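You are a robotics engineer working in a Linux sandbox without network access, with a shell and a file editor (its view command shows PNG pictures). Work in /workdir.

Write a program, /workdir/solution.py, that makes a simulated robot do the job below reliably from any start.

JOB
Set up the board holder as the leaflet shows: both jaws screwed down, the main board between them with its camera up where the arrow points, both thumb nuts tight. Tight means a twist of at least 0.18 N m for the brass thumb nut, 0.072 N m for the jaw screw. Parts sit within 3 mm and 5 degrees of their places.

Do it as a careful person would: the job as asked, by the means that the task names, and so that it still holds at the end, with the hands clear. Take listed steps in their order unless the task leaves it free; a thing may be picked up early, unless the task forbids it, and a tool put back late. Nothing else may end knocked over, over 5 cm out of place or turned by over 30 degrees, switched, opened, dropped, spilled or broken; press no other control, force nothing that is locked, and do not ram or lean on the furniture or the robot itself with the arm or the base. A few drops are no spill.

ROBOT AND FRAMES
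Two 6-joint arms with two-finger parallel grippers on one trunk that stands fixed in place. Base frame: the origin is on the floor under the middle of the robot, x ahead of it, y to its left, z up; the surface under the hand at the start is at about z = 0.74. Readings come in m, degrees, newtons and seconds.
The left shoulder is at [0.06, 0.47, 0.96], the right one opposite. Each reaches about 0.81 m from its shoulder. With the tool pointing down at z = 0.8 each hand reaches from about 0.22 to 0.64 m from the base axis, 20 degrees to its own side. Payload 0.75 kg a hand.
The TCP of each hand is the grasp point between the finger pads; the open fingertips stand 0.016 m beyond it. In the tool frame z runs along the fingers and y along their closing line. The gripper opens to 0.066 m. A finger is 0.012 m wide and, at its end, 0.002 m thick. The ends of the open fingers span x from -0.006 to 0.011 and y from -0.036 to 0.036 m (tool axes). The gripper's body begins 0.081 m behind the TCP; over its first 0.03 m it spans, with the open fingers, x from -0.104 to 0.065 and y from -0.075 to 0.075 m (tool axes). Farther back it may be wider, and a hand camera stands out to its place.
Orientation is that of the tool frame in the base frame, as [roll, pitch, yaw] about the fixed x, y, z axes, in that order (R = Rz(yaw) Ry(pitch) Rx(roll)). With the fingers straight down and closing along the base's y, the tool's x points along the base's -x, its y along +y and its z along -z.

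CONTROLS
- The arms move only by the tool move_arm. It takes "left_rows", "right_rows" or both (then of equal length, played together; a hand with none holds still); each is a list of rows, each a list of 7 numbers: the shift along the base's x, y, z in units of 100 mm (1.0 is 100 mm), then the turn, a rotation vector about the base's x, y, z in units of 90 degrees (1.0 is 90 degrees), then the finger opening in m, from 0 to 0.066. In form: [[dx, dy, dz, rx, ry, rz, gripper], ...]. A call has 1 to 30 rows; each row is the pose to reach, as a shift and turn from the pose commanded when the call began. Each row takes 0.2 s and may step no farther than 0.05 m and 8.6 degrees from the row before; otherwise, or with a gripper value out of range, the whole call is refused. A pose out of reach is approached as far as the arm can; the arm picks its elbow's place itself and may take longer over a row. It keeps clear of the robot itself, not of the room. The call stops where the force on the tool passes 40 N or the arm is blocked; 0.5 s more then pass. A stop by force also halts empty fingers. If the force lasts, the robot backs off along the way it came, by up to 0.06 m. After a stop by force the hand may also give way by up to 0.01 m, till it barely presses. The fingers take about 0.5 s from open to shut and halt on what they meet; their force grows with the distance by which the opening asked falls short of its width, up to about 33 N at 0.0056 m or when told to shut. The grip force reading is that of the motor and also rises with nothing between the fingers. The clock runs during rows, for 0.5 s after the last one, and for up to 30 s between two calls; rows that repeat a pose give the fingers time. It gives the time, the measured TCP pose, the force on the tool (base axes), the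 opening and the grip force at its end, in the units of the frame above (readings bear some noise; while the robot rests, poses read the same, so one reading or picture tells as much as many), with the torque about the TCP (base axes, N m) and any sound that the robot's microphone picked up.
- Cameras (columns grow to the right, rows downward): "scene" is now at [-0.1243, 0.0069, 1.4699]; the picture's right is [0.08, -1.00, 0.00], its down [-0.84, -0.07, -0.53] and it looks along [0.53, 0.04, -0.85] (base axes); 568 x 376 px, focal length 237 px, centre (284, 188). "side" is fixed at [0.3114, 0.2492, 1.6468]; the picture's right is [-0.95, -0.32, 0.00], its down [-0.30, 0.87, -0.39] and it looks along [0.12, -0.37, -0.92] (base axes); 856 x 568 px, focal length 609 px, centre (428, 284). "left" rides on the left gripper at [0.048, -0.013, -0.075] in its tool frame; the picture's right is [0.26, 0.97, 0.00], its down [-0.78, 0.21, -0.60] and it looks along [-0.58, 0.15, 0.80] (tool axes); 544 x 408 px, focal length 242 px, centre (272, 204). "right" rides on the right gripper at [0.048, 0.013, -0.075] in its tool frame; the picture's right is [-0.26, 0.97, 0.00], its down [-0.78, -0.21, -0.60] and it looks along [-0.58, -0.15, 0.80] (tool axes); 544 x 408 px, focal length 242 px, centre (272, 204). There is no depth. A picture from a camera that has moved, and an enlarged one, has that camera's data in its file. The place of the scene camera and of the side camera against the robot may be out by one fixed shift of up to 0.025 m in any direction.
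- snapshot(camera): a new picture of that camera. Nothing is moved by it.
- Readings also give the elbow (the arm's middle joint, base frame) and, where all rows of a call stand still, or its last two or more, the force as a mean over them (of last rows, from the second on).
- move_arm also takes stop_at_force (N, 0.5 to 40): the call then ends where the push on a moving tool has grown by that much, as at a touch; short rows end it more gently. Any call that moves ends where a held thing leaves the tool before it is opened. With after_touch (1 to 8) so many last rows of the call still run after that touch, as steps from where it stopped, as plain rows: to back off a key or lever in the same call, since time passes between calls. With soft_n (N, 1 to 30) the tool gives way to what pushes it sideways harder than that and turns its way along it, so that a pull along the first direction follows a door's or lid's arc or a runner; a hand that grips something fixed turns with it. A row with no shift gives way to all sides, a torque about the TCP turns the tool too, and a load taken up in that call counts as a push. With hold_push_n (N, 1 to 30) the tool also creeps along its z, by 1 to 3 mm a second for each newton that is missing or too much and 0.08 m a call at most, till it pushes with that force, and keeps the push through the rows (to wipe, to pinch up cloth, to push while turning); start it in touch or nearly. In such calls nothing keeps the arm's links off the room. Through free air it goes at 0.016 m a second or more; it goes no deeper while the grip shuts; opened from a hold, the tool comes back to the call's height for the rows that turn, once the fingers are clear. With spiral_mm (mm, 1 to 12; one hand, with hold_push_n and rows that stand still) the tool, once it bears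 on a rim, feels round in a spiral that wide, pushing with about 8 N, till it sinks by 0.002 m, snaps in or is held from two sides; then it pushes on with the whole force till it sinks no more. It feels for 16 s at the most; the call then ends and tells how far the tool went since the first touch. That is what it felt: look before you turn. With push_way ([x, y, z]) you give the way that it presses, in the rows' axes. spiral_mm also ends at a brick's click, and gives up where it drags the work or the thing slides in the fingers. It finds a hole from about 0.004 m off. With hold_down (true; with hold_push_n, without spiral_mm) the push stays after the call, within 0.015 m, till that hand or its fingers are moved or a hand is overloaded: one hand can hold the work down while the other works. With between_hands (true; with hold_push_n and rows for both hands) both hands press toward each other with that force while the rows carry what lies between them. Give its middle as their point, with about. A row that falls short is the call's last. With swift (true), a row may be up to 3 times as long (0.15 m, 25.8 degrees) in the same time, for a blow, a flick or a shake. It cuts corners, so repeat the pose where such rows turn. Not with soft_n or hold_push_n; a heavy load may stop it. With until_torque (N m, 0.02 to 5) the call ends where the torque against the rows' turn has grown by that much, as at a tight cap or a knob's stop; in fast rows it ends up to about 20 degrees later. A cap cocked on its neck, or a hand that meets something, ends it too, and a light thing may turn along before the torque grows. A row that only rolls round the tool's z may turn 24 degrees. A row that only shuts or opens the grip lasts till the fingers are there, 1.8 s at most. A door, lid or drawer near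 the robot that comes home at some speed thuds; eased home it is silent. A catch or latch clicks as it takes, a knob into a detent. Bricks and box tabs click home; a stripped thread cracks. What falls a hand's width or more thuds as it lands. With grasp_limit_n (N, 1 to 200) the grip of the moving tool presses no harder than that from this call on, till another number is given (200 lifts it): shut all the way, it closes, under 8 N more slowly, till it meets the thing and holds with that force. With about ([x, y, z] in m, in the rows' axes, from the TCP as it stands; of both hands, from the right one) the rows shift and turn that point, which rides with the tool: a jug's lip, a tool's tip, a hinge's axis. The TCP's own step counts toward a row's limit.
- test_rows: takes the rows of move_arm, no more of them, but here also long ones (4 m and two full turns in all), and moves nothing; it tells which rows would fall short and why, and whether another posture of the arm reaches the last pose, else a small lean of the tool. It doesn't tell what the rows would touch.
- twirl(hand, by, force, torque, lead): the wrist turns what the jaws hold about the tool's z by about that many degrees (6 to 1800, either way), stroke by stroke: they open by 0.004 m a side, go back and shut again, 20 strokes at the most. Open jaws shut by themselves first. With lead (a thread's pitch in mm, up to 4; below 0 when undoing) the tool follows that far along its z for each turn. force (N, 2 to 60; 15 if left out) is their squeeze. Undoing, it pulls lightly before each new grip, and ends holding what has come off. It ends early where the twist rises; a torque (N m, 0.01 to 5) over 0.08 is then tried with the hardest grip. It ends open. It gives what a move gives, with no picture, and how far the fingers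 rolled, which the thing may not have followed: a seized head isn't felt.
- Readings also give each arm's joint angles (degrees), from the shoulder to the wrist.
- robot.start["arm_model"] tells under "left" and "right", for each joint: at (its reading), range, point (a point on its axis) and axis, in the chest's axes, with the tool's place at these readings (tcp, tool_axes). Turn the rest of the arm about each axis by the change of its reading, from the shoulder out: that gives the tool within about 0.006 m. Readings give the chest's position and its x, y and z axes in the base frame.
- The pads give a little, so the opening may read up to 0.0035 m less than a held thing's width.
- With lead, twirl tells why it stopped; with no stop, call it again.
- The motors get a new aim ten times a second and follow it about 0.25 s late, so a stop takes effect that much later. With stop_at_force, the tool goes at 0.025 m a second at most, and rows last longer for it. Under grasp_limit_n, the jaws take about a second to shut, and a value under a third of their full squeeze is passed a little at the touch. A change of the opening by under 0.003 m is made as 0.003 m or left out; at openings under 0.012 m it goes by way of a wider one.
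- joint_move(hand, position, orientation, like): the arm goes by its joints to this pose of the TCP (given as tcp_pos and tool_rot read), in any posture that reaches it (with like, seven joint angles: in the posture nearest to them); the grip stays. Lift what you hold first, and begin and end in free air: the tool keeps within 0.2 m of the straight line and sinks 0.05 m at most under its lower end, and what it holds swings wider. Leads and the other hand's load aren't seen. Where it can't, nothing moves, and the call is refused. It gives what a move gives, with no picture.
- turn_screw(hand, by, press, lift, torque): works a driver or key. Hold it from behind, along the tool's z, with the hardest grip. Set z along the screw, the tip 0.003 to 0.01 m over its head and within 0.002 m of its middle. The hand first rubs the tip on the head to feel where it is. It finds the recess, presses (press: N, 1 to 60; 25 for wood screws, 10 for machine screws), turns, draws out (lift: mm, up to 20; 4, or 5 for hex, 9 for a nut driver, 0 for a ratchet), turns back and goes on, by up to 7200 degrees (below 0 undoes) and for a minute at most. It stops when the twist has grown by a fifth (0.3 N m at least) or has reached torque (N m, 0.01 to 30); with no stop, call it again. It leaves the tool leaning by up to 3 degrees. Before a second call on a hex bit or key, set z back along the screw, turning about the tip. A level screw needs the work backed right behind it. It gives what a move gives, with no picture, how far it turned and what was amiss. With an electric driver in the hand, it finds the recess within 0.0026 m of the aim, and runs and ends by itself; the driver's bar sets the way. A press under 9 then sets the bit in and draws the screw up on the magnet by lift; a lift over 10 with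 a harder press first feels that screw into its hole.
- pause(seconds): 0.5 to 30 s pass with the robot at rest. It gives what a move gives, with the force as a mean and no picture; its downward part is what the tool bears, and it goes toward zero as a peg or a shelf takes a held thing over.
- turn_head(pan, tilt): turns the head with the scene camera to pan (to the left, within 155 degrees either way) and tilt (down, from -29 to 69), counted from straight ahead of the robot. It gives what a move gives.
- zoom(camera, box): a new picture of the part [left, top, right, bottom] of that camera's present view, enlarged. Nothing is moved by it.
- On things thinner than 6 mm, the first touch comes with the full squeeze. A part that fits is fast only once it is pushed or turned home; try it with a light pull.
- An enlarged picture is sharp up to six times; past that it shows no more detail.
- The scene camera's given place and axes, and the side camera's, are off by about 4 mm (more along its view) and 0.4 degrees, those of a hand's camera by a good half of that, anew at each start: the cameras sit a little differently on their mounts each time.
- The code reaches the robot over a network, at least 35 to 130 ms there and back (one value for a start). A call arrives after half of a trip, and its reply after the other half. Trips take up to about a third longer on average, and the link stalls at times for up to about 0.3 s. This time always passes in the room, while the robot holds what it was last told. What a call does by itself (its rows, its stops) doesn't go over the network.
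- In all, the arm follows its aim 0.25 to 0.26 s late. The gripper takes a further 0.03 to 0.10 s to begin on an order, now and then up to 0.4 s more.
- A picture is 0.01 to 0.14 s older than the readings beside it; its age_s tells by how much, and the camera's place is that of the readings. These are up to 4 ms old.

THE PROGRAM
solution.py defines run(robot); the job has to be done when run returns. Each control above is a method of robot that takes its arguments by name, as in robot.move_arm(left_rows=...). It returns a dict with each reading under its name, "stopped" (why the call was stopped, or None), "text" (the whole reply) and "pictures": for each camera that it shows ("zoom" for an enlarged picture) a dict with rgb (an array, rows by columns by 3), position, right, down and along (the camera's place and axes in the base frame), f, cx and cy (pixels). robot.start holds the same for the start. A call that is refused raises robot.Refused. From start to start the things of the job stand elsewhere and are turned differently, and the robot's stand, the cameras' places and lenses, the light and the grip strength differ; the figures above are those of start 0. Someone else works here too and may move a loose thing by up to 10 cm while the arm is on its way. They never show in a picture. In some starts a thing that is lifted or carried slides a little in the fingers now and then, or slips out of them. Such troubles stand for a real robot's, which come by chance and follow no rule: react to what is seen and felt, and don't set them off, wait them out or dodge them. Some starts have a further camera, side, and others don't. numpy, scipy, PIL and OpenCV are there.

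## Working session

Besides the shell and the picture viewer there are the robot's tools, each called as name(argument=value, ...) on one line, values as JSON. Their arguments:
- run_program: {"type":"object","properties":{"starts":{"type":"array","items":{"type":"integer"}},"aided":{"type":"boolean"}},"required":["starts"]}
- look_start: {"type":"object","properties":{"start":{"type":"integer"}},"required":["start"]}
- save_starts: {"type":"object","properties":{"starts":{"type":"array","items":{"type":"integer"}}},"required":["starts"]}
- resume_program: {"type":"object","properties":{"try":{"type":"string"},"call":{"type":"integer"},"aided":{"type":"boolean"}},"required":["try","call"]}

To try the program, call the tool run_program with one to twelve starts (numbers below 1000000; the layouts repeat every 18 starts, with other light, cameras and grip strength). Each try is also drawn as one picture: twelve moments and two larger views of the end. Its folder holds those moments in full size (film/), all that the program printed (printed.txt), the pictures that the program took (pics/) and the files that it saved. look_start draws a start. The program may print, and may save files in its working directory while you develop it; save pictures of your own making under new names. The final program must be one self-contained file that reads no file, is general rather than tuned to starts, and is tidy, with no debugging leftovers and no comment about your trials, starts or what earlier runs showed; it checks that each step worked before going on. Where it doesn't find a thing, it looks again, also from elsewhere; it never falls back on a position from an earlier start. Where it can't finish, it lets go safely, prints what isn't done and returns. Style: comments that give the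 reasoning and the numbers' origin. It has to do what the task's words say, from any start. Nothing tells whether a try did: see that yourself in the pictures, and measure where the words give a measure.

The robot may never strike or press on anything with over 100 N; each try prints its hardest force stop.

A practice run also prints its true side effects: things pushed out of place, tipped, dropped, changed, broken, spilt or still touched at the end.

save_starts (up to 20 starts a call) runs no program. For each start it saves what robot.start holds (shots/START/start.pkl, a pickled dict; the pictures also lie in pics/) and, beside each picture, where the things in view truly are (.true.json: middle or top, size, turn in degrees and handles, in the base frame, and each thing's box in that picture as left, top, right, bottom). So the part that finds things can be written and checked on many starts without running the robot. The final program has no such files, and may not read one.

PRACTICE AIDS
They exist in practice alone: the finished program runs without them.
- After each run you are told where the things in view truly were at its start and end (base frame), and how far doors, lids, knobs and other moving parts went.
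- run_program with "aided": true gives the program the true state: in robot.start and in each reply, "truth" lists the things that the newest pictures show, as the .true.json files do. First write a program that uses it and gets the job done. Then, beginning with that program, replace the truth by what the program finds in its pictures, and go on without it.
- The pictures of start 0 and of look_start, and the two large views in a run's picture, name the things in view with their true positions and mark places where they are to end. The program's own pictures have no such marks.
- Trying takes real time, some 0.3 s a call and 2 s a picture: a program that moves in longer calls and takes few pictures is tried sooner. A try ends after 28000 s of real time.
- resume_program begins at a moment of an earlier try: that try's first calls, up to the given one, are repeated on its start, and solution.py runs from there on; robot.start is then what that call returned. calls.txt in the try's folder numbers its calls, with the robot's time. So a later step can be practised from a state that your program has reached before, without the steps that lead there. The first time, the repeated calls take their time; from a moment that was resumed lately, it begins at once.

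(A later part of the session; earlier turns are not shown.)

View /tmp/a.png

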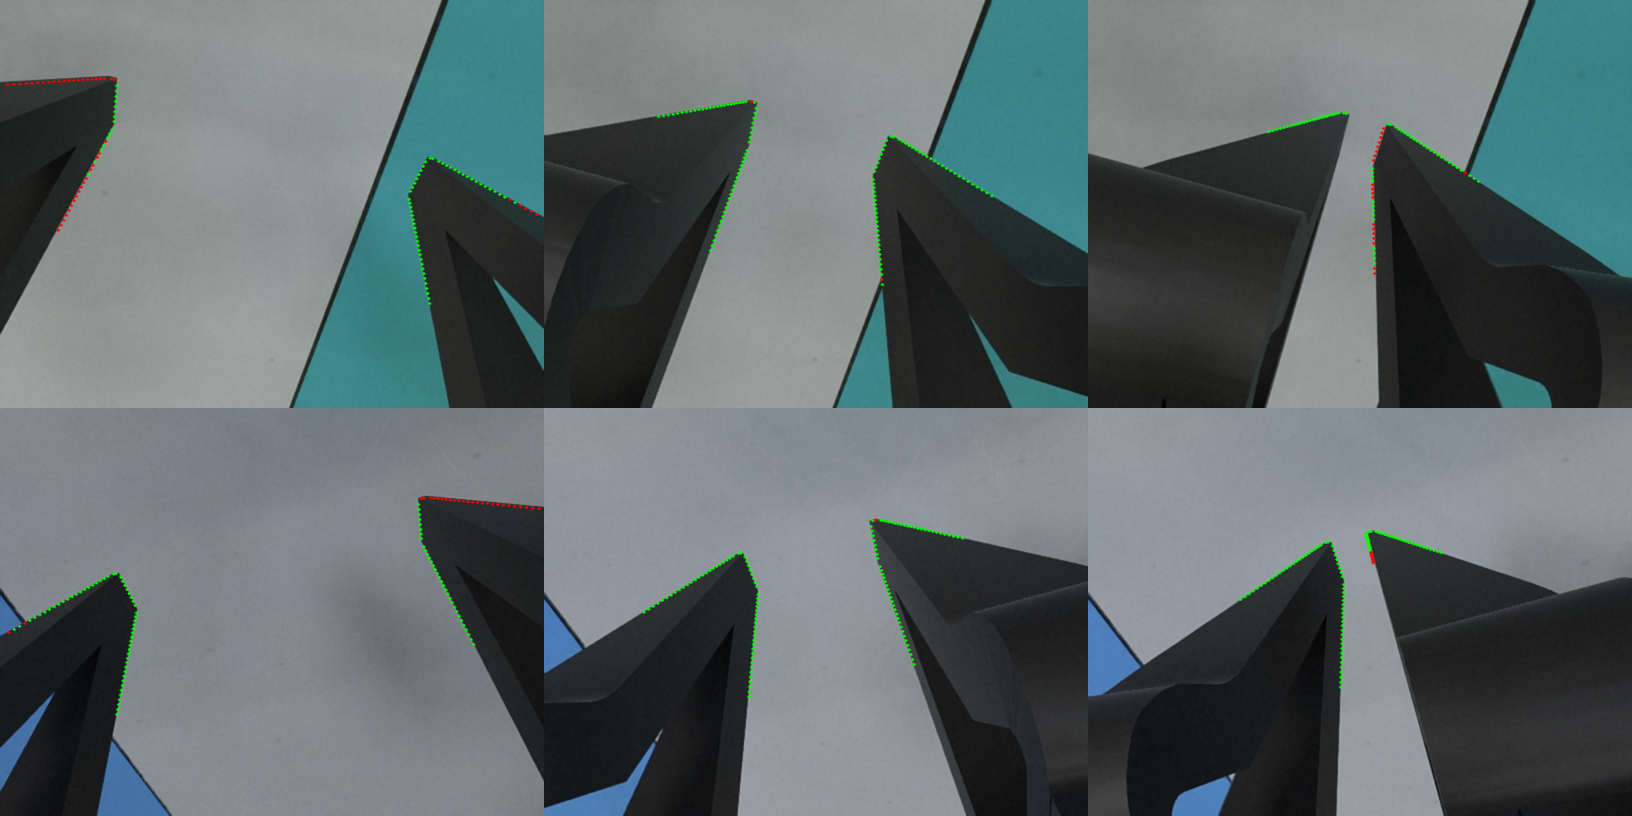

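```bash
cd /workdir; ls; ls runs src tools; cat src/a_geom.py; cat src/b_edges.py
```

```text
__pycache__
dev.py
pics
runs
shots
solution.py
src
start0
tools
xl.py
runs:
002_start12
003_start6
004_start6
004_start9
005_start6
006_start3
006_start6
007_start3
008_start3
009_start3

src:
a_geom.py
b_edges.py

tools:
mont.py
plot.py
xp.py
import cv2
import numpy as np
from scipy.spatial import ConvexHull
from scipy.spatial.transform import Rotation

# ----------------------------------------------------------------------------------------------
# Geometry. Lengths are in mm throughout, angles in radians unless a name says degrees.
# ----------------------------------------------------------------------------------------------

UP = np.array([0.0, 0.0, 1.0])
rad, deg, norm = np.radians, np.degrees, np.linalg.norm


def unit(v):
    return np.asarray(v, float) / (norm(v, axis=-1, keepdims=True) + 1e-12)


def exp(w):
    return cv2.Rodrigues(np.asarray(w, float))[0]


def log(R):
    return Rotation.from_matrix(R).as_rotvec()


def frame(R=np.eye(3), p=(0, 0, 0)):
    T = np.eye(4)
    T[:3, :3], T[:3, 3] = R, p
    return T


def shift(x=0.0, y=0.0, z=0.0):
    return frame(p=(x, y, z))


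def flat(x, y, z, yaw):
    return frame(exp(UP * yaw), (x, y, z))


def inv(T):
    return frame(T[:3, :3].T, -T[:3, :3].T @ T[:3, 3])


def carry(T, P):
    return np.asarray(P, float) @ T[:3, :3].T + T[:3, 3]


def yaw_of(T):
    return np.arctan2(T[1, 0], T[0, 0])


def tilt_of(T):
    return np.arccos(np.clip(T[2, 2], -1, 1))


def wrap(a, period=2 * np.pi):
    return (a + period / 2) % period - period / 2


def nudge(T, d):
    """T shifted by d[:3] and turned about its own origin by d[3:], both in the outer axes."""
    return frame(exp(d[3:]) @ T[:3, :3], T[:3, 3] + d[:3])


def gap(A, B):
    """The nudge that takes B to A."""
    return np.r_[A[:3, 3] - B[:3, 3], log(A[:3, :3] @ B[:3, :3].T)]


def ring(x, y, z, r, n=12):
    a = np.arange(n) * 2 * np.pi / n
    return np.c_[x + r * np.cos(a), y + r * np.sin(a), np.full(n, float(z))]


def corners(xs, ys, zs):
    return np.array([[x, y, z] for x in xs for y in ys for z in zs], float)


class Solid:
    """A convex body, for telling what it hides and how near something comes to it."""

    def __init__(self, points):
        self.points = np.asarray(points, float)
        self.planes = np.unique(ConvexHull(self.points).equations.round(5), axis=0)

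    def hides(self, eye, P, grow):
        a = self.planes[:, :3] @ eye + self.planes[:, 3] - grow
        b = P @ self.planes[:, :3].T + self.planes[:, 3] - grow
        t = a / np.where(np.abs(a - b) < 1e-9, 1e-9, a - b)
        enter = np.where((a > 0) & (b <= 0), t, 0).max(1)
        leave = np.where((a <= 0) & (b > 0), t, 1).min(1)
        return (enter < leave) & ~((a > 0) & (b > 0)).any(1)

    def distance(self, P):
        return (P @ self.planes[:, :3].T + self.planes[:, 3]).max(-1)


# ----------------------------------------------------------------------------------------------
# Pictures, and fitting the edges of a known shape to them
# ----------------------------------------------------------------------------------------------

ANY, DARK, LIGHT, BLUE, GREEN, WARM = range(6)   # what an edge has on its inner side


def tints(rgb):
    """How strongly each kind shows; ratios, so that shade and brightness hardly count."""
    r, g, b = rgb[..., 0], rgb[..., 1], rgb[..., 2]
    total = r + g + b + 20
    light = 0.5 * np.log(total)
    return np.stack([0 * total, -light, light, (b - r) / total, (2 * g - r - b) / total,
                     (r - b) / total], -1)


class View:
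    """A picture with its camera. Points are given in the camera's axes (right, down, along)."""

    def __init__(self, picture):
        self.rgb = cv2.GaussianBlur(picture["rgb"].astype(np.float32), (0, 0), 0.7)
        self.f, self.c = picture["f"], np.array([picture["cx"], picture["cy"]], float)
        axes = np.array([picture[k] for k in ("right", "down", "along")]).T
        self.told = frame(Rotation.from_matrix(axes).as_matrix(), np.array(picture["position"]) * 1000)
        self.size = np.array(self.rgb.shape[1::-1])
        self.blockers = []   # (solid, its pose in the camera, margin): what is known to be in the way

    def pixel(self, P):
        return self.c + self.f * P[..., :2] / np.maximum(P[..., 2:], 1.0)

    def ray(self, uv):
        xy = (np.asarray(uv, float) - self.c) / self.f
        return np.concatenate([xy, np.ones_like(xy[..., :1])], -1)

    def colour(self, uv):
        uv = (uv - 0.5).astype(np.float32)
        return cv2.remap(self.rgb, uv[..., 0], uv[..., 1], cv2.INTER_LINEAR, borderMode=cv2.BORDER_REPLICATE)

    def shows(self, P, others=()):
        uv = self.pixel(P)
        ok = (P[:, 2] > 10) & (uv > 4).all(1) & (uv < self.size - 4).all(1)
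        for solid, pose, margin in [*self.blockers, *others]:
            back = inv(pose)
            ok[ok] = ~solid.hides(back[:3, 3], carry(back, P[ok]), margin)
        return ok


class Shape:
    """Edge samples of a part. Each has a place, a tangent, a way out of the part and a kind, and
    counts where its first face looks toward the eye and (for an outline) its second looks away."""

    def __init__(self, spacing=2.0):
        self.spacing, self.rows, self.posts, self.solids, self.table = spacing, [], [], [], None

    def add(self, P, tangent, out, kind, front=UP, back=(0, 0, 0)):
        parts = [np.broadcast_to(np.asarray(v, float), P.shape) for v in (P, tangent, out, front, back)]
        self.rows.append(np.c_[np.hstack(parts), np.full(len(P), kind)])
        self.table = None

    def line(self, a, b, out, kind, front=UP, back=(0, 0, 0), n=None):
        a, b = np.asarray(a, float), np.asarray(b, float)
        n = n or max(2, round(norm(b - a) / self.spacing))
        self.add(a + np.outer((np.arange(n) + 1) / (n + 1), b - a), unit(b - a), out, kind, front, back)

    def patch(self, xy, z, kind):
        """A flat mark, its corners given anticlockwise."""
        P = np.c_[np.asarray(xy, float), np.full(len(xy), float(z))]
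        for a, b in zip(P, np.roll(P, -1, 0)):
            self.line(a, b, np.cross(unit(b - a), UP), kind)

    def circle(self, x, y, z, r, kind, n=16, front=UP):
        out = ring(0, 0, 0, 1, n)
        self.add(out * r + (x, y, z), np.cross(UP, out), out, kind, front)

    def box(self, xs, ys, zs, kind, crease=ANY, inset=0.0, foot=True):
        """An upright box: its outline, and with crease the top's edges over the sides in view."""
        self.solids.append(Solid(corners(xs, ys, zs)))
        xy = np.array([[xs[0], ys[0], 0], [xs[1], ys[0], 0], [xs[1], ys[1], 0], [xs[0], ys[1], 0]], float)
        low, high = UP * zs[0], UP * zs[1]
        for a, b in zip(xy, np.roll(xy, -1, 0)):
            along = unit(b - a)
            out, p, q = np.cross(along, UP), a + along * inset, b - along * inset
            self.line(p + high, q + high, out, kind, UP, out)
            if foot:
                self.line(p + low, q + low, out - UP, kind, out)
            if crease is not None:
                self.line(p + high, q + high, out, crease, unit(out - 0.15 * UP))
            if zs[1] - zs[0] > 8 and not inset:
                self.line(b + low, b + high, out + along, kind, out, along)
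                self.line(b + low, b + high, out + along, kind, along, out)

    def post(self, x, y, r, z0, z1, kind, n=5, solid=True):
        """An upright cylinder, whose flanks depend on where it is seen from."""
        self.posts.append((x, y, r, np.linspace(z0, z1, n + 2)[1:-1], kind))
        if solid:
            self.solids.append(Solid(np.r_[ring(x, y, z0, r), ring(x, y, z1, r)]))

    def samples(self, eye):
        if self.table is None:
            self.table = np.vstack(self.rows) if self.rows else np.zeros((0, 16))
        S = self.table
        look = unit(eye - S[:, :3])
        S = S[((S[:, 9:12] * look).sum(1) > 0.02) & ((S[:, 12:15] * look).sum(1) <= 0)]
        rows = [S[:, [0, 1, 2, 3, 4, 5, 6, 7, 8, 15]]]
        for x, y, r, zs, kind in self.posts:
            to = (eye - (x, y, 0)) * (1, 1, 0)
            c = r / max(norm(to), 1e-6)
            for side in (-1, 1) if c < 0.5 else ():
                out = unit(to) * c + side * np.cross(UP, unit(to)) * np.sqrt(1 - c * c)
                rows.append([[x + r * out[0], y + r * out[1], z, *UP, *out, kind] for z in zs])
        S = np.vstack(rows)
        for solid in self.solids:
            S = S[~solid.hides(eye, S[:, :3], -0.35)]
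        return S


def find_edges(view, shape, pose, reach, others=()):
    """For each sample in view, the three best edges within reach pixels across it."""
    S = shape.samples(inv(pose)[:3, 3])
    S = S[view.shows(carry(pose, S[:, :3]), others)]
    if len(S) < 6:
        return None
    uv = view.pixel(carry(pose, S[:, :3]))
    along = unit(view.pixel(carry(pose, S[:, :3] + 0.1 * S[:, 3:6])) - uv)
    across = np.c_[along[:, 1], -along[:, 0]]
    outward = view.pixel(carry(pose, S[:, :3] + 0.1 * S[:, 6:9])) - uv
    across *= np.where((across * outward).sum(1) < 0, -1, 1)[:, None]
    s = np.arange(-reach - 3, reach + 3.01, 0.5)
    line = uv[:, None] + s[:, None] * across[:, None]
    colours = sum(view.colour(line + k * along[:, None]) for k in (-1, 0, 1)) / 3
    step = norm(colours[:, 8:-4] - colours[:, 4:-8], axis=2)
    kind = S[:, 9].astype(int)
    tint = tints(colours)[np.arange(len(S)), :, kind]
    fall = tint[:, 1:-11] - tint[:, 11:-1]
    fitting = np.where(kind[:, None] == ANY, 1.0, np.clip(fall / 0.12, 0, 1))
    left, mid, right = step[:, :-2], step[:, 1:-1], step[:, 2:]
    score = np.where((mid > left) & (mid >= right) & (mid > 7), np.sqrt(mid) * fitting[:, 1:-1], 0)
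    place = s[7:-7] + 0.25 * (left - right) / np.minimum(left - 2 * mid + right, -1e-6)
    best = np.argsort(-score, 1)[:, :3]
    score, place = np.take_along_axis(score, best, 1), np.take_along_axis(place, best, 1)
    place[(score < 0.45 * score[:, :1]) | (score < 1.5)] = 1e3
    return S, across, (across * uv).sum(1)[:, None] + place


def misfit(view, pose, found):
    """How far each sample lies from its nearest edge, and how a nudge of the pose changes that."""
    S, across, edges = found
    P = carry(pose, S[:, :3])
    off = edges - (across * view.pixel(P)).sum(1)[:, None]
    off = off[np.arange(len(S)), np.abs(off).argmin(1)]
    G = view.f / P[:, 2:] * np.c_[across, -(across * P[:, :2]).sum(1) / P[:, 2]]
    return off, np.c_[G, np.cross(P - pose[:3, 3], G)]


class Fit:
    """A part's pose in a camera, the information of that pose, and the share of edges that agree."""

    def __init__(self, pose, info=np.zeros((6, 6)), share=0.0, count=0):
        self.pose, self.info, self.share, self.count = pose, info, share, count


def fit(view, shape, pose, reaches=(10, 5, 3, 2), prior=None, others=()):
    """Pulls the shape onto the picture's edges. The prior is a pose and its information."""
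    mean, firm = prior or (pose, spread(30, 0.5))
    for reach in reaches:
        found = find_edges(view, shape, pose, reach, others)
        if found is None:
            return Fit(pose)
        for width in np.maximum(1.5, reach * np.array([1.3, 1.0, 0.8, 0.6])):
            off, J = misfit(view, pose, found)
            # Neighbouring samples err together, so each counts as good to a sixth of the width,
            # and as no better than 0.8 px.
            weight = np.clip(1 - (off / width) ** 2, 0, 1) ** 2 / max(0.8, width / 6) ** 2
            info = J.T @ (J * weight[:, None])
            pose = nudge(pose, np.linalg.solve(info + firm, J.T @ (weight * off) + firm @ gap(mean, pose)))
    agree = np.abs(misfit(view, pose, found)[0]) < 1.0
    return Fit(pose, info, agree.mean(), int(agree.sum()))


def spread(mm, turn, R=np.eye(3)):
    """The information of a pose that is uncertain by so much along and about the axes of R."""
    B = np.kron(np.eye(2), R)
    return B @ np.diag(1 / np.r_[np.broadcast_to(mm, 3), np.broadcast_to(turn, 3)] ** 2) @ B.T


def seek(view, shape, pose, span, prior=None, others=(), tries=3):
    """Fits a shape that may lie up to span pixels from where it is expected."""
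    small = cv2.GaussianBlur(tints(view.rgb).astype(np.float32), (0, 0), 2.5)
    gy, gx = np.gradient(small, axis=(0, 1))
    steps = np.arange(-span, span + 1, 3.0)
    moves = np.stack(np.meshgrid(steps, steps), -1).reshape(-1, 2)
    guesses = []
    for roll in rad([-4, 0, 4]):
        turned = nudge(pose, np.r_[0, 0, 0, unit(pose[:3, 3]) * roll])
        found = find_edges(view, shape, turned, 2, others)
        if found is None:
            continue
        S, across = found[0][::2], found[1][::2]
        uv = view.pixel(carry(turned, S[:, :3]))
        at = np.clip((uv + moves[:, None]).astype(int), 0, view.size - 1)
        kind = S[:, 9].astype(int)
        pick = (at[..., 1], at[..., 0], np.where(kind == ANY, LIGHT, kind))
        fall = -(gx[pick] * across[:, 0] + gy[pick] * across[:, 1])
        score = np.clip(np.where(kind == ANY, 0.5 * np.abs(fall), fall), -0.005, 0.025).sum(1)
        for _ in range(tries):
            k, middle = score.argmax(), uv.mean(0)
            swing = np.cross(unit(view.ray(middle)), unit(view.ray(middle + moves[k])))
            guesses.append((score[k], frame(exp(swing)) @ turned))
            score[norm(moves - moves[k], axis=1) < 9] = -1e9
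    guesses.sort(key=lambda g: -g[0])
    fits = [fit(view, shape, g, (12, 8, 5, 3, 2), prior, others) for _, g in guesses[:tries + 2]]
    return max(fits, key=lambda f: f.count, default=Fit(pose))
```

```bash
cd /workdir; cat xl.py; cat dev.py; cat tools/xp.py; cat tools/mont.py; cat solution.py
```

```text
"""exploration helpers"""
import numpy as np, pickle, time
from scipy.spatial.transform import Rotation as Rot
np.set_printoptions(precision=4,suppress=True,linewidth=200)
def rv(v): return Rot.from_rotvec(v).as_matrix()
def lg(R): return Rot.from_matrix(R).as_rotvec()
def T_(R,p):
    T=np.eye(4);T[:3,:3]=R;T[:3,3]=p;return T
DOWN=np.diag([-1.,1,-1])
def Rz(a): return rv([0,0,np.radians(a)])
def Ry(a): return rv([0,np.radians(a),0])
def Rx(a): return rv([np.radians(a),0,0])
def pose(r,h): return T_(Rot.from_euler('xyz',r[h+'_tool_rot'],degrees=True).as_matrix(),r[h+'_tcp_pos'])
J6=[0,1,3,4,5,6]
class Kin:
    def __init__(s,start,h):
        m=start['arm_model'][h]
        s.at=np.radians(np.array(m['at'])[J6]); s.pt=np.array(m['point'])[J6]+np.array(start['chest position'])
        s.ax=np.array(m['axis'])[J6]; s.ax/=np.linalg.norm(s.ax,axis=1)[:,None]
        s.T0=T_(Rot.from_matrix(np.array(m['tool_axes']).T).as_matrix(),np.array(m['tcp'])+np.array(start['chest position']))
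    def fk(s,q,jac=False):
        T=np.eye(4);A=[];P=[]
        for i in range(6):
            A.append(T[:3,:3]@s.ax[i]);P.append(T[:3,:3]@s.pt[i]+T[:3,3])
            R=rv(s.ax[i]*(q[i]-s.at[i]));T=T@T_(R,s.pt[i]-R@s.pt[i])
        T=T@s.T0
        if not jac: return T
        A=np.array(A);P=np.array(P)
        return T,np.hstack([np.cross(A,T[:3,3]-P),A]).T
    def ik(s,T,q):
        q=np.array(q,float)
        for i in range(40):
            F,J=s.fk(q,True)
            e=np.r_[T[:3,3]-F[:3,3],lg(T[:3,:3]@F[:3,:3].T)]
            d=np.linalg.solve(J.T@J+1e-6*np.eye(6),J.T@e)
            q+=d*min(1,0.3/(abs(d).max()+1e-12))
            if abs(d).max()<1e-7:break
        return q
class X:
    def __init__(s,robot):
        s.robot=robot;s.r=robot.start;s.log=[]
        s.cmd={h:pose(s.r,h) for h in('left','right')}
        s.grip={h:0.066 for h in s.cmd}
        s.kin={h:Kin(robot.start,h) for h in s.cmd} if 'arm_model' in robot.start else None
        s.pics=[]
    def q(s,h): return np.radians(np.array(s.r[h+'_joint angles'])[J6])
    def pose(s,h): return pose(s.r,h)
    def rows(s,h,Ts,gs=None,**kw):
        C=s.cmd[h]
        gs=gs if gs is not None else [s.grip[h]]*len(Ts)
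        rows=[[*((T[:3,3]-C[:3,3])*10),*(lg(T[:3,:3]@C[:3,:3].T)/(np.pi/2)),g] for T,g in zip(Ts,gs)]
        s.r=s.robot.move_arm(**{h+'_rows':[[float(x) for x in r] for r in rows]},**kw)
        s.cmd[h]=Ts[-1].copy();s.grip[h]=gs[-1]
        if s.r['stopped']: print('STOPPED',s.r['stopped']); s.cmd[h]=s.pose(h)
        s.log.append((h,Ts[-1].copy(),{k:v for k,v in s.r.items() if k not in('pictures','truth')}))
        return s.r
    def go(s,h,T,g=None,step=0.03,deg=7,hold=0,**kw):
        C=s.cmd[h];d=T[:3,3]-C[:3,3];w=lg(T[:3,:3]@C[:3,:3].T)
        n=max(1,int(np.ceil(max(np.linalg.norm(d)/step,np.degrees(np.linalg.norm(w))/deg))))
        Ts=[T_(rv(w*i/n)@C[:3,:3],C[:3,3]+d*i/n) for i in range(1,n+1)]+[T]*hold
        g=s.grip[h] if g is None else g
        for i in range(0,len(Ts),30):
            s.rows(h,Ts[i:i+30],[g]*len(Ts[i:i+30]),**kw)
            if s.r['stopped']:break
        return s.r
    def err(s,h):
        P=s.pose(h);C=s.cmd[h]
        return np.r_[(P[:3,3]-C[:3,3])*1000,np.degrees(lg(P[:3,:3]@C[:3,:3].T))].round(1)
    def qerr(s,h):
        k=s.kin[h];q=s.q(h)
        return np.degrees(k.ik(s.pose(h),q)-k.ik(s.cmd[h],q)).round(2)
    def snap(s,cam,box=None,tag=''):
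        r=s.robot.zoom(camera=cam,box=box) if box else s.robot.snapshot(camera=cam)
        p=r['pictures']['zoom' if box else cam]
        s.pics.append(dict(p,cam=cam,tag=tag,r={k:v for k,v in s.r.items() if k not in('pictures',)}))
        return p
    def save(s):
        pickle.dump(dict(log=s.log,pics=s.pics,start=s.robot.start),open('x.pkl','wb'))
"""loads the source parts for offline work"""
import glob,pickle,sys,os,time,json
for _f in sorted(glob.glob('/workdir/src/[a-y]_*.py')): exec(compile(open(_f).read(),_f,'exec'))
from PIL import Image
np.set_printoptions(precision=2,suppress=True,linewidth=200)
def draw(view,items,sc=1,crop=None,text=''):
    im=cv2.resize(np.clip(view.rgb,0,255).astype(np.uint8),None,fx=sc,fy=sc,interpolation=cv2.INTER_CUBIC)
    for it in items:
        shape,pose=it[:2];others=it[2] if len(it)>2 else ()
        fd=find_edges(view,shape,pose,2,others)
        if fd is None: continue
        off=misfit(view,pose,fd)[0]
        for u,o in zip(view.pixel(carry(pose,fd[0][:,:3])),off):
            cv2.circle(im,tuple(((u*sc-.5)*16).astype(int)),14,(0,255,0) if abs(o)<1 else (255,0,0),-1,cv2.LINE_AA,4)
    if crop is not None: im=im[int(crop[1]*sc):int(crop[3]*sc),int(crop[0]*sc):int(crop[2]*sc)].copy()
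    cv2.putText(im,text,(4,14),0,.5,(255,0,255),1)
    return im
def sheet(ims,cols,out='/tmp/a.png'):
    h=max(i.shape[0] for i in ims);w=max(i.shape[1] for i in ims)
    M=np.zeros((h*((len(ims)+cols-1)//cols),w*cols,3),np.uint8)
    for k,i in enumerate(ims): M[k//cols*h:k//cols*h+i.shape[0],k%cols*w:k%cols*w+i.shape[1]]=i
    Image.fromarray(M).save(out)
def loadpic(path):
    p=json.load(open(path[:-4]+'.json'));p={k:np.array(v) if isinstance(v,list) else v for k,v in p.items()}
    p['rgb']=np.array(Image.open(path).convert('RGB'));return p
def rectify(view,pose,xs,ys,z,res):
    X,Y=np.meshgrid(np.arange(xs[0],xs[1],1/res),np.arange(ys[1],ys[0],-1/res))
    return np.clip(view.colour(view.pixel(carry(pose,np.stack([X,Y,X*0+z],-1)))),0,255).astype(np.uint8)
#!/usr/bin/env python3
"""xp.py pkl cols scale idx... : montage of stored pictures"""
import sys,pickle
from PIL import Image, ImageDraw
d=pickle.load(open(sys.argv[1],'rb'))['pics']
if len(sys.argv)==2: print([(i,p['cam'],p['tag']) for i,p in enumerate(d)]);sys.exit()
cols,sc=int(sys.argv[2]),float(sys.argv[3]);idx=[int(i) for i in sys.argv[4:]]
ims=[Image.fromarray(d[i]['rgb']) for i in idx]
ims=[i.resize((int(i.width*sc),int(i.height*sc)),Image.LANCZOS) for i in ims]
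w=max(i.width for i in ims);h=max(i.height for i in ims)
m=Image.new('RGB',(w*cols,h*((len(ims)+cols-1)//cols)))
for k,(i,f) in enumerate(zip(ims,idx)):
    ImageDraw.Draw(i).text((3,3),'%d %s %s'%(f,d[f]['cam'],d[f]['tag']),fill=(255,0,0))
    m.paste(i,((k%cols)*w,(k//cols)*h))
m.save('/tmp/a.png')
#!/usr/bin/env python3
"""mont.py out cols scale files..."""
import sys
from PIL import Image, ImageDraw
out,cols,sc=sys.argv[1],int(sys.argv[2]),float(sys.argv[3])
fs=sys.argv[4:]
ims=[Image.open(f).convert('RGB') for f in fs]
ims=[i.resize((int(i.width*sc),int(i.height*sc)),Image.LANCZOS) for i in ims]
w=max(i.width for i in ims);h=max(i.height for i in ims)
m=Image.new('RGB',(w*cols,h*((len(ims)+cols-1)//cols)))
for k,(i,f) in enumerate(zip(ims,fs)):
    ImageDraw.Draw(i).text((3,3),'/'.join(f.split('/')[-3:]),fill=(255,255,0))
    m.paste(i,((k%cols)*w,(k//cols)*h))
m.save(out)
import sys; sys.path.insert(0,'/workdir')
from xl import *
np.set_printoptions(precision=2)
def run(robot):
    x=X(robot);h='left';k=x.kin[h]
    x.go('right',T_(DOWN,[0.33,-0.45,1.0]))
    T0=T_(Rz(-45)@Ry(-20)@DOWN,[0.46,0.05,0.86])
    x.go(h,T0)
    def S(d): T=T0.copy();T[:3,3]+=np.array(d)/1000;return T
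    out={}
    def rep(name,f,n=10):
        E=[]
        for i in range(n): f(i);P=x.pose(h);E.append(np.r_[(P[:3,3]-T0[:3,3])*1000,np.degrees(lg(P[:3,:3]@T0[:3,:3].T))])
        E=np.array(E);out[name]=E;print(name,'mean',E[1:].mean(0),'sd',E[1:].std(0))
    up=[10,10,25]
    rep('fast',lambda i:x.rows(h,[S(up),S(up),T0]))
    rep('hold',lambda i:x.rows(h,[S(up),S(up),T0,T0,T0,T0,T0,T0]))
    rep('slow',lambda i:x.rows(h,[S(up),S(up)]+[S(np.array(up)*f) for f in np.linspace(.9,0,10)]))
    rep('two',lambda i:(x.rows(h,[S(up)]),x.rows(h,[T0])))
    rep('force',lambda i:(x.rows(h,[S(up)]),x.rows(h,[T0],stop_at_force=40)))
    def jm(i):
        for T in(S(up),T0):
            x.r=robot.joint_move(hand=h,position=T[:3,3].tolist(),orientation=Rot.from_matrix(T[:3,:3]).as_euler('xyz',degrees=True).tolist(),like=x.r[h+'_joint angles'])
    rep('joint',jm)
    rep('xstep',lambda i:x.rows(h,[S([0.15*i,0,0])]),30)
    print(out['xstep'][:,0]);print(out['xstep'][:,1]);print(out['xstep'][:,2]);print(out['xstep'][:,5])
    x.save()
```

```bash
cd /workdir; cat /tmp/b2.py; echo ------; cat /tmp/bundle.py; echo ------; cat /tmp/f.py; ls start0/pics shots/3 shots/3/pics
```

```text
exec(open('/tmp/bundle.py').read().split("if __name__")[0])
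def base(L=104,W=45,H=14,hx=88,hr=2.7,sx=60,sr=3,sh=41,st=2,tl=126,tw=12,th=3,bx=116,br=4.5,bh=6.5,ri=30.5,rm=33,ro=37,rh=18,re=15,ah=0.4,a0=13.6,a1=14,a2=0,aw=4.6,ab=11,t0=82,t1=99,ty=41,tb=3.5):
    s=Shape();s.box((-L,L),(-W,W),(0,H),DARK,crease=None);rl=100
    for k in(1,-1):
        s.circle(k*hx,0,H,hr,DARK);s.post(k*sx,0,sr,H+2,sh-2,LIGHT,8);s.circle(k*sx,0,sh,st,ANY,10)
        s.box(sorted((k*(L-1),k*tl)),(-tw,tw),(0,th),DARK,crease=None,foot=False,inset=2);s.circle(k*bx,0,bh,br,LIGHT)
        s.line((-rl,k*ro,rh),(rl,k*ro,rh),(0,k,0),LIGHT,n=60);s.line((-rl,k*ri,re),(rl,k*ri,re),(0,-k,-1),LIGHT,unit((0,-k,.6)),n=60)
        s.line((-rl,k*rm,rh),(rl,k*rm,rh),(0,k,0),ANY,n=40)
    s.patch([(-a0,-aw),(a2,-aw),(a2,-ab),(a1,0),(a2,ab),(a2,aw),(-a0,aw)],H+ah,WARM)
    s.patch([(t0,-ty-tb),(t1,-ty),(t0,-ty+tb)],H+ah,WARM)
    return s
def jaw(L=29,W=30,H=11,sx=-9.5,sr=3.5,hx=18.5,hr=2.9):
    s=Shape();s.box((-L,L),(-W,W),(0,H),BLUE);s.circle(sx,0,H,sr,DARK);s.circle(hx,0,H,hr,DARK);return s
def block(L=35,W=14,H=15,sx=18,hr=4.5,h0=22,h1=26,sr=2.5):
    s=Shape();s.box((-L,L),(-W,W),(0,H),LIGHT,foot=False)
    for k in(1,-1): s.post(k*sx,0,hr,h0,h1,DARK,3);s.post(k*sx,0,sr,H,h0,DARK,4)
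    return s
def board(L=50,W=22,H=1.2,a0=-30,a1=-8,a2=-15,a3=17,ah=2.6,b0=-4,b1=14,b2=0,b3=19,bh=2.6,c0=22,c1=38,c2=-6,c3=10,ch=4.4,d0=-3,d1=9,d2=-16.5,d3=-5,dh=2.2,e0=-41,e1=-35.5,e2=-11,e3=13,eh=2.6):
    s=Shape();s.box((-L,L),(-W,W),(0,H),GREEN,crease=None,inset=3)
    for x0,x1,y0,y1,h,k in[(a0,a1,a2,a3,ah,LIGHT),(b0,b1,b2,b3,bh,LIGHT),(c0,c1,c2,c3,ch,DARK),(d0,d1,d2,d3,dh,DARK),(e0,e1,e2,e3,eh,DARK)]:
        s.box((x0,x1),(y0,y1),(H,h),k,crease=None,foot=k==DARK)
    return s
def group(tag,B,make,fixed,extra=(),it=5):
    idx=[i for i,p in enumerate(D['pics']) if p['tag'].startswith(tag)]
    V=[hview(D['pics'][i]) for i in idx];sh=make();P=[]
    for v in V:
        f=seek(v,sh,inv(v.told)@B,36) if v.f<300 else fit(v,sh,P[-1]);P.append(f.pose)
    for path,T in extra:
        v=View(loadpic(path));V.append(v);P.append(seek(v,sh,inv(v.told)@T,30).pose)
    par=defaults(make);par=bundle(V,P,make,par,[k for k in par if k not in fixed],it);sh=make(**par)
    print([round(fit(v,sh,p,(2,)).share,2).item() for v,p in zip(V,P)])
    return V,P,sh
if __name__=='__main__':
    R='runs/002_start12/pics/'
    V,P,sh=group('base',flat(436,22,740,-np.pi/2),base,['hx'],[(R+'016_zoom.png',flat(488.5,-72.5,740,-np.pi/2))]);ims=[draw(V[i],[(sh,P[i])]) for i in(1,15)]
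    V,P,sh=group('jaw',flat(443,269,740,rad(-177)),jaw,['W'],[(R+'002_zoom.png',flat(604.5,36.7,740,rad(60)))]);ims+=[draw(V[i],[(sh,P[i])]) for i in(3,)]
    pickle.dump((V,P),open('/tmp/jawv.pkl','wb'))
    V,P,sh=group('block',flat(370,237,740,rad(-90)),block,['sx']);ims+=[draw(V[i],[(sh,P[i])]) for i in(3,5)]
    pickle.dump((V,P),open('/tmp/blockv.pkl','wb'))
    V,P,sh=group('board',flat(316,36,747,rad(-94))@frame(exp([rad(-15),0,0])),board,['L']);ims+=[draw(V[i],[(sh,P[i])]) for i in(3,)]
    sheet(ims,3)
------
exec(open('/workdir/dev.py').read())
def bundle(views,poses,make,par,free,iters=4,others=None):
    par=dict(par);others=others or [()]*len(views)
    for it in range(iters):
        sh=make(**par);rows=[];n=len(free)
        A=np.eye(n)/3**2;b=np.zeros(n)
        shs=[make(**{**par,k:par[k]+0.01}) for k in free]
        for i,v in enumerate(views):
            poses[i]=fit(v,sh,poses[i],(3,2),others=others[i]).pose
            fd=find_edges(v,sh,poses[i],4 if it<2 else 2,others[i]);off,J=misfit(v,poses[i],fd)
            S=fd[0];D=[]
            eye=inv(poses[i])[:3,3]
            from scipy.spatial import cKDTree
            for s2 in shs:
                S2=s2.samples(eye);key=lambda S:np.c_[S[:,:3],S[:,3:9]*3]
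                dd,k=cKDTree(key(S2)).query(key(S));d=(S2[k,:3]-S[:,:3])/0.01;d[dd>0.05]=0
                D.append((J[:,:3]*(d@poses[i][:3,:3].T)).sum(1))
            D=np.array(D).T;w=np.clip(1-(off/(4 if it<2 else 1.5))**2,0,1)**2/0.4**2
            Jw=J*w[:,None];H=np.linalg.inv(J.T@Jw+1e-6*np.eye(6));C=Jw.T@D
            A+=D.T@(D*w[:,None])-C.T@H@C;b+=D.T@(w*off)-C.T@H@(Jw.T@off)
        d=np.linalg.solve(A,b)
        for k,x in zip(free,d): par[k]+=x
    sd=np.sqrt(np.diag(np.linalg.inv(A)))
    print(', '.join('%s=%.2f(%.2f)'%(k,par[k],s) for k,s in zip(free,sd)))
    return par
def finger_solids(g):
    out=[]
    for s in(1,-1):
        P=[[x,s*(g/2+y),z] for x,y,z in[(-6,0,16),(6,0,16),(-6,2,16),(6,2,16),(22,0,-45),(-22,0,-45),(22,24,-45),(-22,24,-45),(26,0,-60),(-26,0,-60),(26,28,-60),(-26,28,-60)]]
        out.append(Solid(P))
    return out
def tool(r,h): return frame(Rotation.from_euler('xyz',r[h+'_tool_rot'],degrees=True).as_matrix(),np.array(r[h+'_tcp_pos'])*1000)
def hview(p):
    v=View(p)
    if p['cam'] in('left','right'):
        v.tool=inv(v.told)@tool(p['r'],p['cam'])
        v.blockers=[(s,v.tool,2.5) for s in finger_solids(p['r'][p['cam']+'_gripper_width']*1000)]
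    return v
def base(L=105,W=45,H=12,hx=89,hr=2.7,sx=61,sr=3,sh=40,st=2,tl=126,tw=12,th=3,bx=116.5,br=4.5,bh=6,rl=101.5,ri=30.5,rm=33.3,ro=36,rh=15,re=13,ah=0.1,a0=14,a1=14,a2=0,aw=4.6,ab=11,t0=83,t1=100,ty=41,tb=3.5):
    s=Shape();s.box((-L,L),(-W,W),(0,H),DARK,crease=None)
    for k in(1,-1):
        s.circle(k*hx,0,H,hr,DARK);s.post(k*sx,0,sr,H+2,sh-2,LIGHT,8);s.circle(k*sx,0,sh,st,ANY,10)
        s.box(sorted((k*(L-1),k*tl)),(-tw,tw),(0,th),DARK,crease=None,foot=False,inset=2);s.circle(k*bx,0,bh,br,LIGHT)
        s.line((-rl,k*ro,re),(rl,k*ro,re),(0,k,-1),LIGHT,(0,k*.5,1),n=60);s.line((-rl,k*ri,re),(rl,k*ri,re),(0,-k,-1),LIGHT,(0,-k*.5,1),n=60)
        s.line((-rl,k*rm,rh),(rl,k*rm,rh),(0,k,0),ANY,n=40)
    s.patch([(-a0,-aw),(a2,-aw),(a2,-ab),(a1,0),(a2,ab),(a2,aw),(-a0,aw)],H+ah,WARM)
    s.patch([(t0,-ty-tb),(t1,-ty),(t0,-ty+tb)],H+ah,WARM)
    return s
def defaults(f):
    import inspect;return {k:float(v.default) for k,v in inspect.signature(f).parameters.items()}
D=pickle.load(open('/workdir/runs/005_start6/x.pkl','rb'))
if __name__=='__main__':
    idx=[i for i,p in enumerate(D['pics']) if p['tag'].startswith('base')]
    V=[hview(D['pics'][i]) for i in idx];B=flat(436,22,740,-np.pi/2);sh=base();P=[]
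    for v in V:
        if v.f<300: f=seek(v,sh,inv(v.told)@B,45)
        else: f=fit(v,sh,P[-1])
        P.append(f.pose)
    v=View(loadpic('runs/002_start12/pics/016_zoom.png'));V.append(v);P.append(fit(v,sh,inv(v.told)@flat(488.5,-72.5,740,-np.pi/2)).pose)
    par=defaults(base);par=bundle(V,P,base,par,[k for k in par if k!='hx'],6)
    sh=base(**par)
    for v,p in zip(V[:-1],P):
        f=fit(v,sh,p,(2,));g=gap(B@inv(p)@v.tool,v.told@v.tool);print(round(f.share,2),f.count,g[:3],deg(g[3:]))
    sheet([draw(V[i],[(sh,P[i])]) for i in(1,2,5,8,13,15)],3)
------
exec(open('/tmp/bundle.py').read().split("if __name__")[0])
from scipy.optimize import least_squares
def fingers(g,xa=-5,xb=5,t=1.5,xa2=-10,xb2=14,t2=11,y0=0,y2=0,zt=16,z2=-10,xo=0,xo2=0):
    s=Shape(1.0)
    for k in(1,-1):
        tip=np.array([[xa,y0,zt],[xb,y0,zt],[xb+xo,t,zt],[xa,t,zt]],float);root=np.array([[xa2,y2,z2],[xb2,y2,z2],[xb2+xo2,t2,z2],[xa2,t2,z2]],float)
        tip,root=[(P+(0,g/2,0))*(1,k,1) for P in(tip,root)]
        mid=(tip.mean(0)+root.mean(0))/2
        N=[]
        for i in range(4):
            n=unit(np.cross(tip[(i+1)%4]-tip[i],root[i]-tip[i]));N.append(n*np.sign(n@(tip[i]-mid)))
        for i in range(4):
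            a,b=N[i],N[i-1]
            s.line(tip[i],root[i],a+b,DARK,a,b,n=24);s.line(tip[i],root[i],a+b,DARK,b,a,n=24)
            s.line(tip[i],tip[(i+1)%4],UP+a,DARK,a,UP,n=8 if i%2==0 else 2)
        s.solids.append(Solid(np.r_[tip,root]))
    return s
if __name__=='__main__':
    pics=[p for p in D['pics'] if p['tag']=='fingz' and p['r'][p['cam']+'_gripper_width']>0.005]
    V=[hview(p) for p in pics];G=[p['r'][p['cam']+'_gripper_width']*1000 for p in pics];H=[p['cam']=='right' for p in pics]
    for v in V:v.blockers=[]
    names='xa xb t xa2 xb2 t2 y0 y2 xo2'.split();par=defaults(lambda xa=-5,xb=5,t=1.5,xa2=-10,xb2=14,t2=11,y0=0,y2=0,xo2=0:0)
    x=np.r_[[par[k] for k in names],np.zeros(6)];x0=x.copy()
    def get(x,i): return fingers(G[i],**dict(zip(names,x))),V[i].tool@shift(*x[9+3*H[i]:12+3*H[i]])
    for reach in(14,10,6,4,3,2,2):
        A=np.diag(1/np.r_[[5]*9,[1.5]*6]**2);b=A@(x0-x);n=0
        from scipy.spatial import cKDTree
        for i,v in enumerate(V):
            sh,T=get(x,i);fd=find_edges(v,sh,T,reach);off,J=misfit(v,T,fd);S=fd[0];eye=inv(T)[:3,3];Dm=np.zeros((len(S),15))
            for j in range(9):
                S2=get(x+0.01*np.eye(15)[j],i)[0].samples(eye);key=lambda S:np.c_[S[:,:3],S[:,3:9]*3]
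                dd,k=cKDTree(key(S2)).query(key(S));d=(S2[k,:3]-S[:,:3])/0.01;d[dd>0.05]=0;Dm[:,j]=(J[:,:3]*(d@T[:3,:3].T)).sum(1)
            Dm[:,9+3*H[i]:12+3*H[i]]=J[:,:3]@T[:3,:3]
            w=np.clip(1-(off/reach/1.2)**2,0,1)**2;A+=Dm.T@(Dm*w[:,None]);b+=Dm.T@(w*off)
        x+=np.linalg.solve(A,b)
    print(dict(zip(names,x.round(2).tolist())),x[9:],G)
    for i in(0,5): print(inv(V[i].tool)[:3,3],inv(get(x,i)[1])[:3,3])
    sheet([draw(V[i],[get(x,i)]) for i in(0,3,4,5,8,9)],3)
shots/3:
pics
start.pkl

shots/3/pics:
000_left.json
000_left.png
000_left.true.json
000_right.json
000_right.png
000_right.true.json
000_scene.json
000_scene.png
000_scene.true.json
000_side.json
000_side.png
000_side.true.json

start0/pics:
000_left.json
000_left.png
000_right.json
000_right.png
000_scene.json
000_scene.png
000_side.json
000_side.png
```

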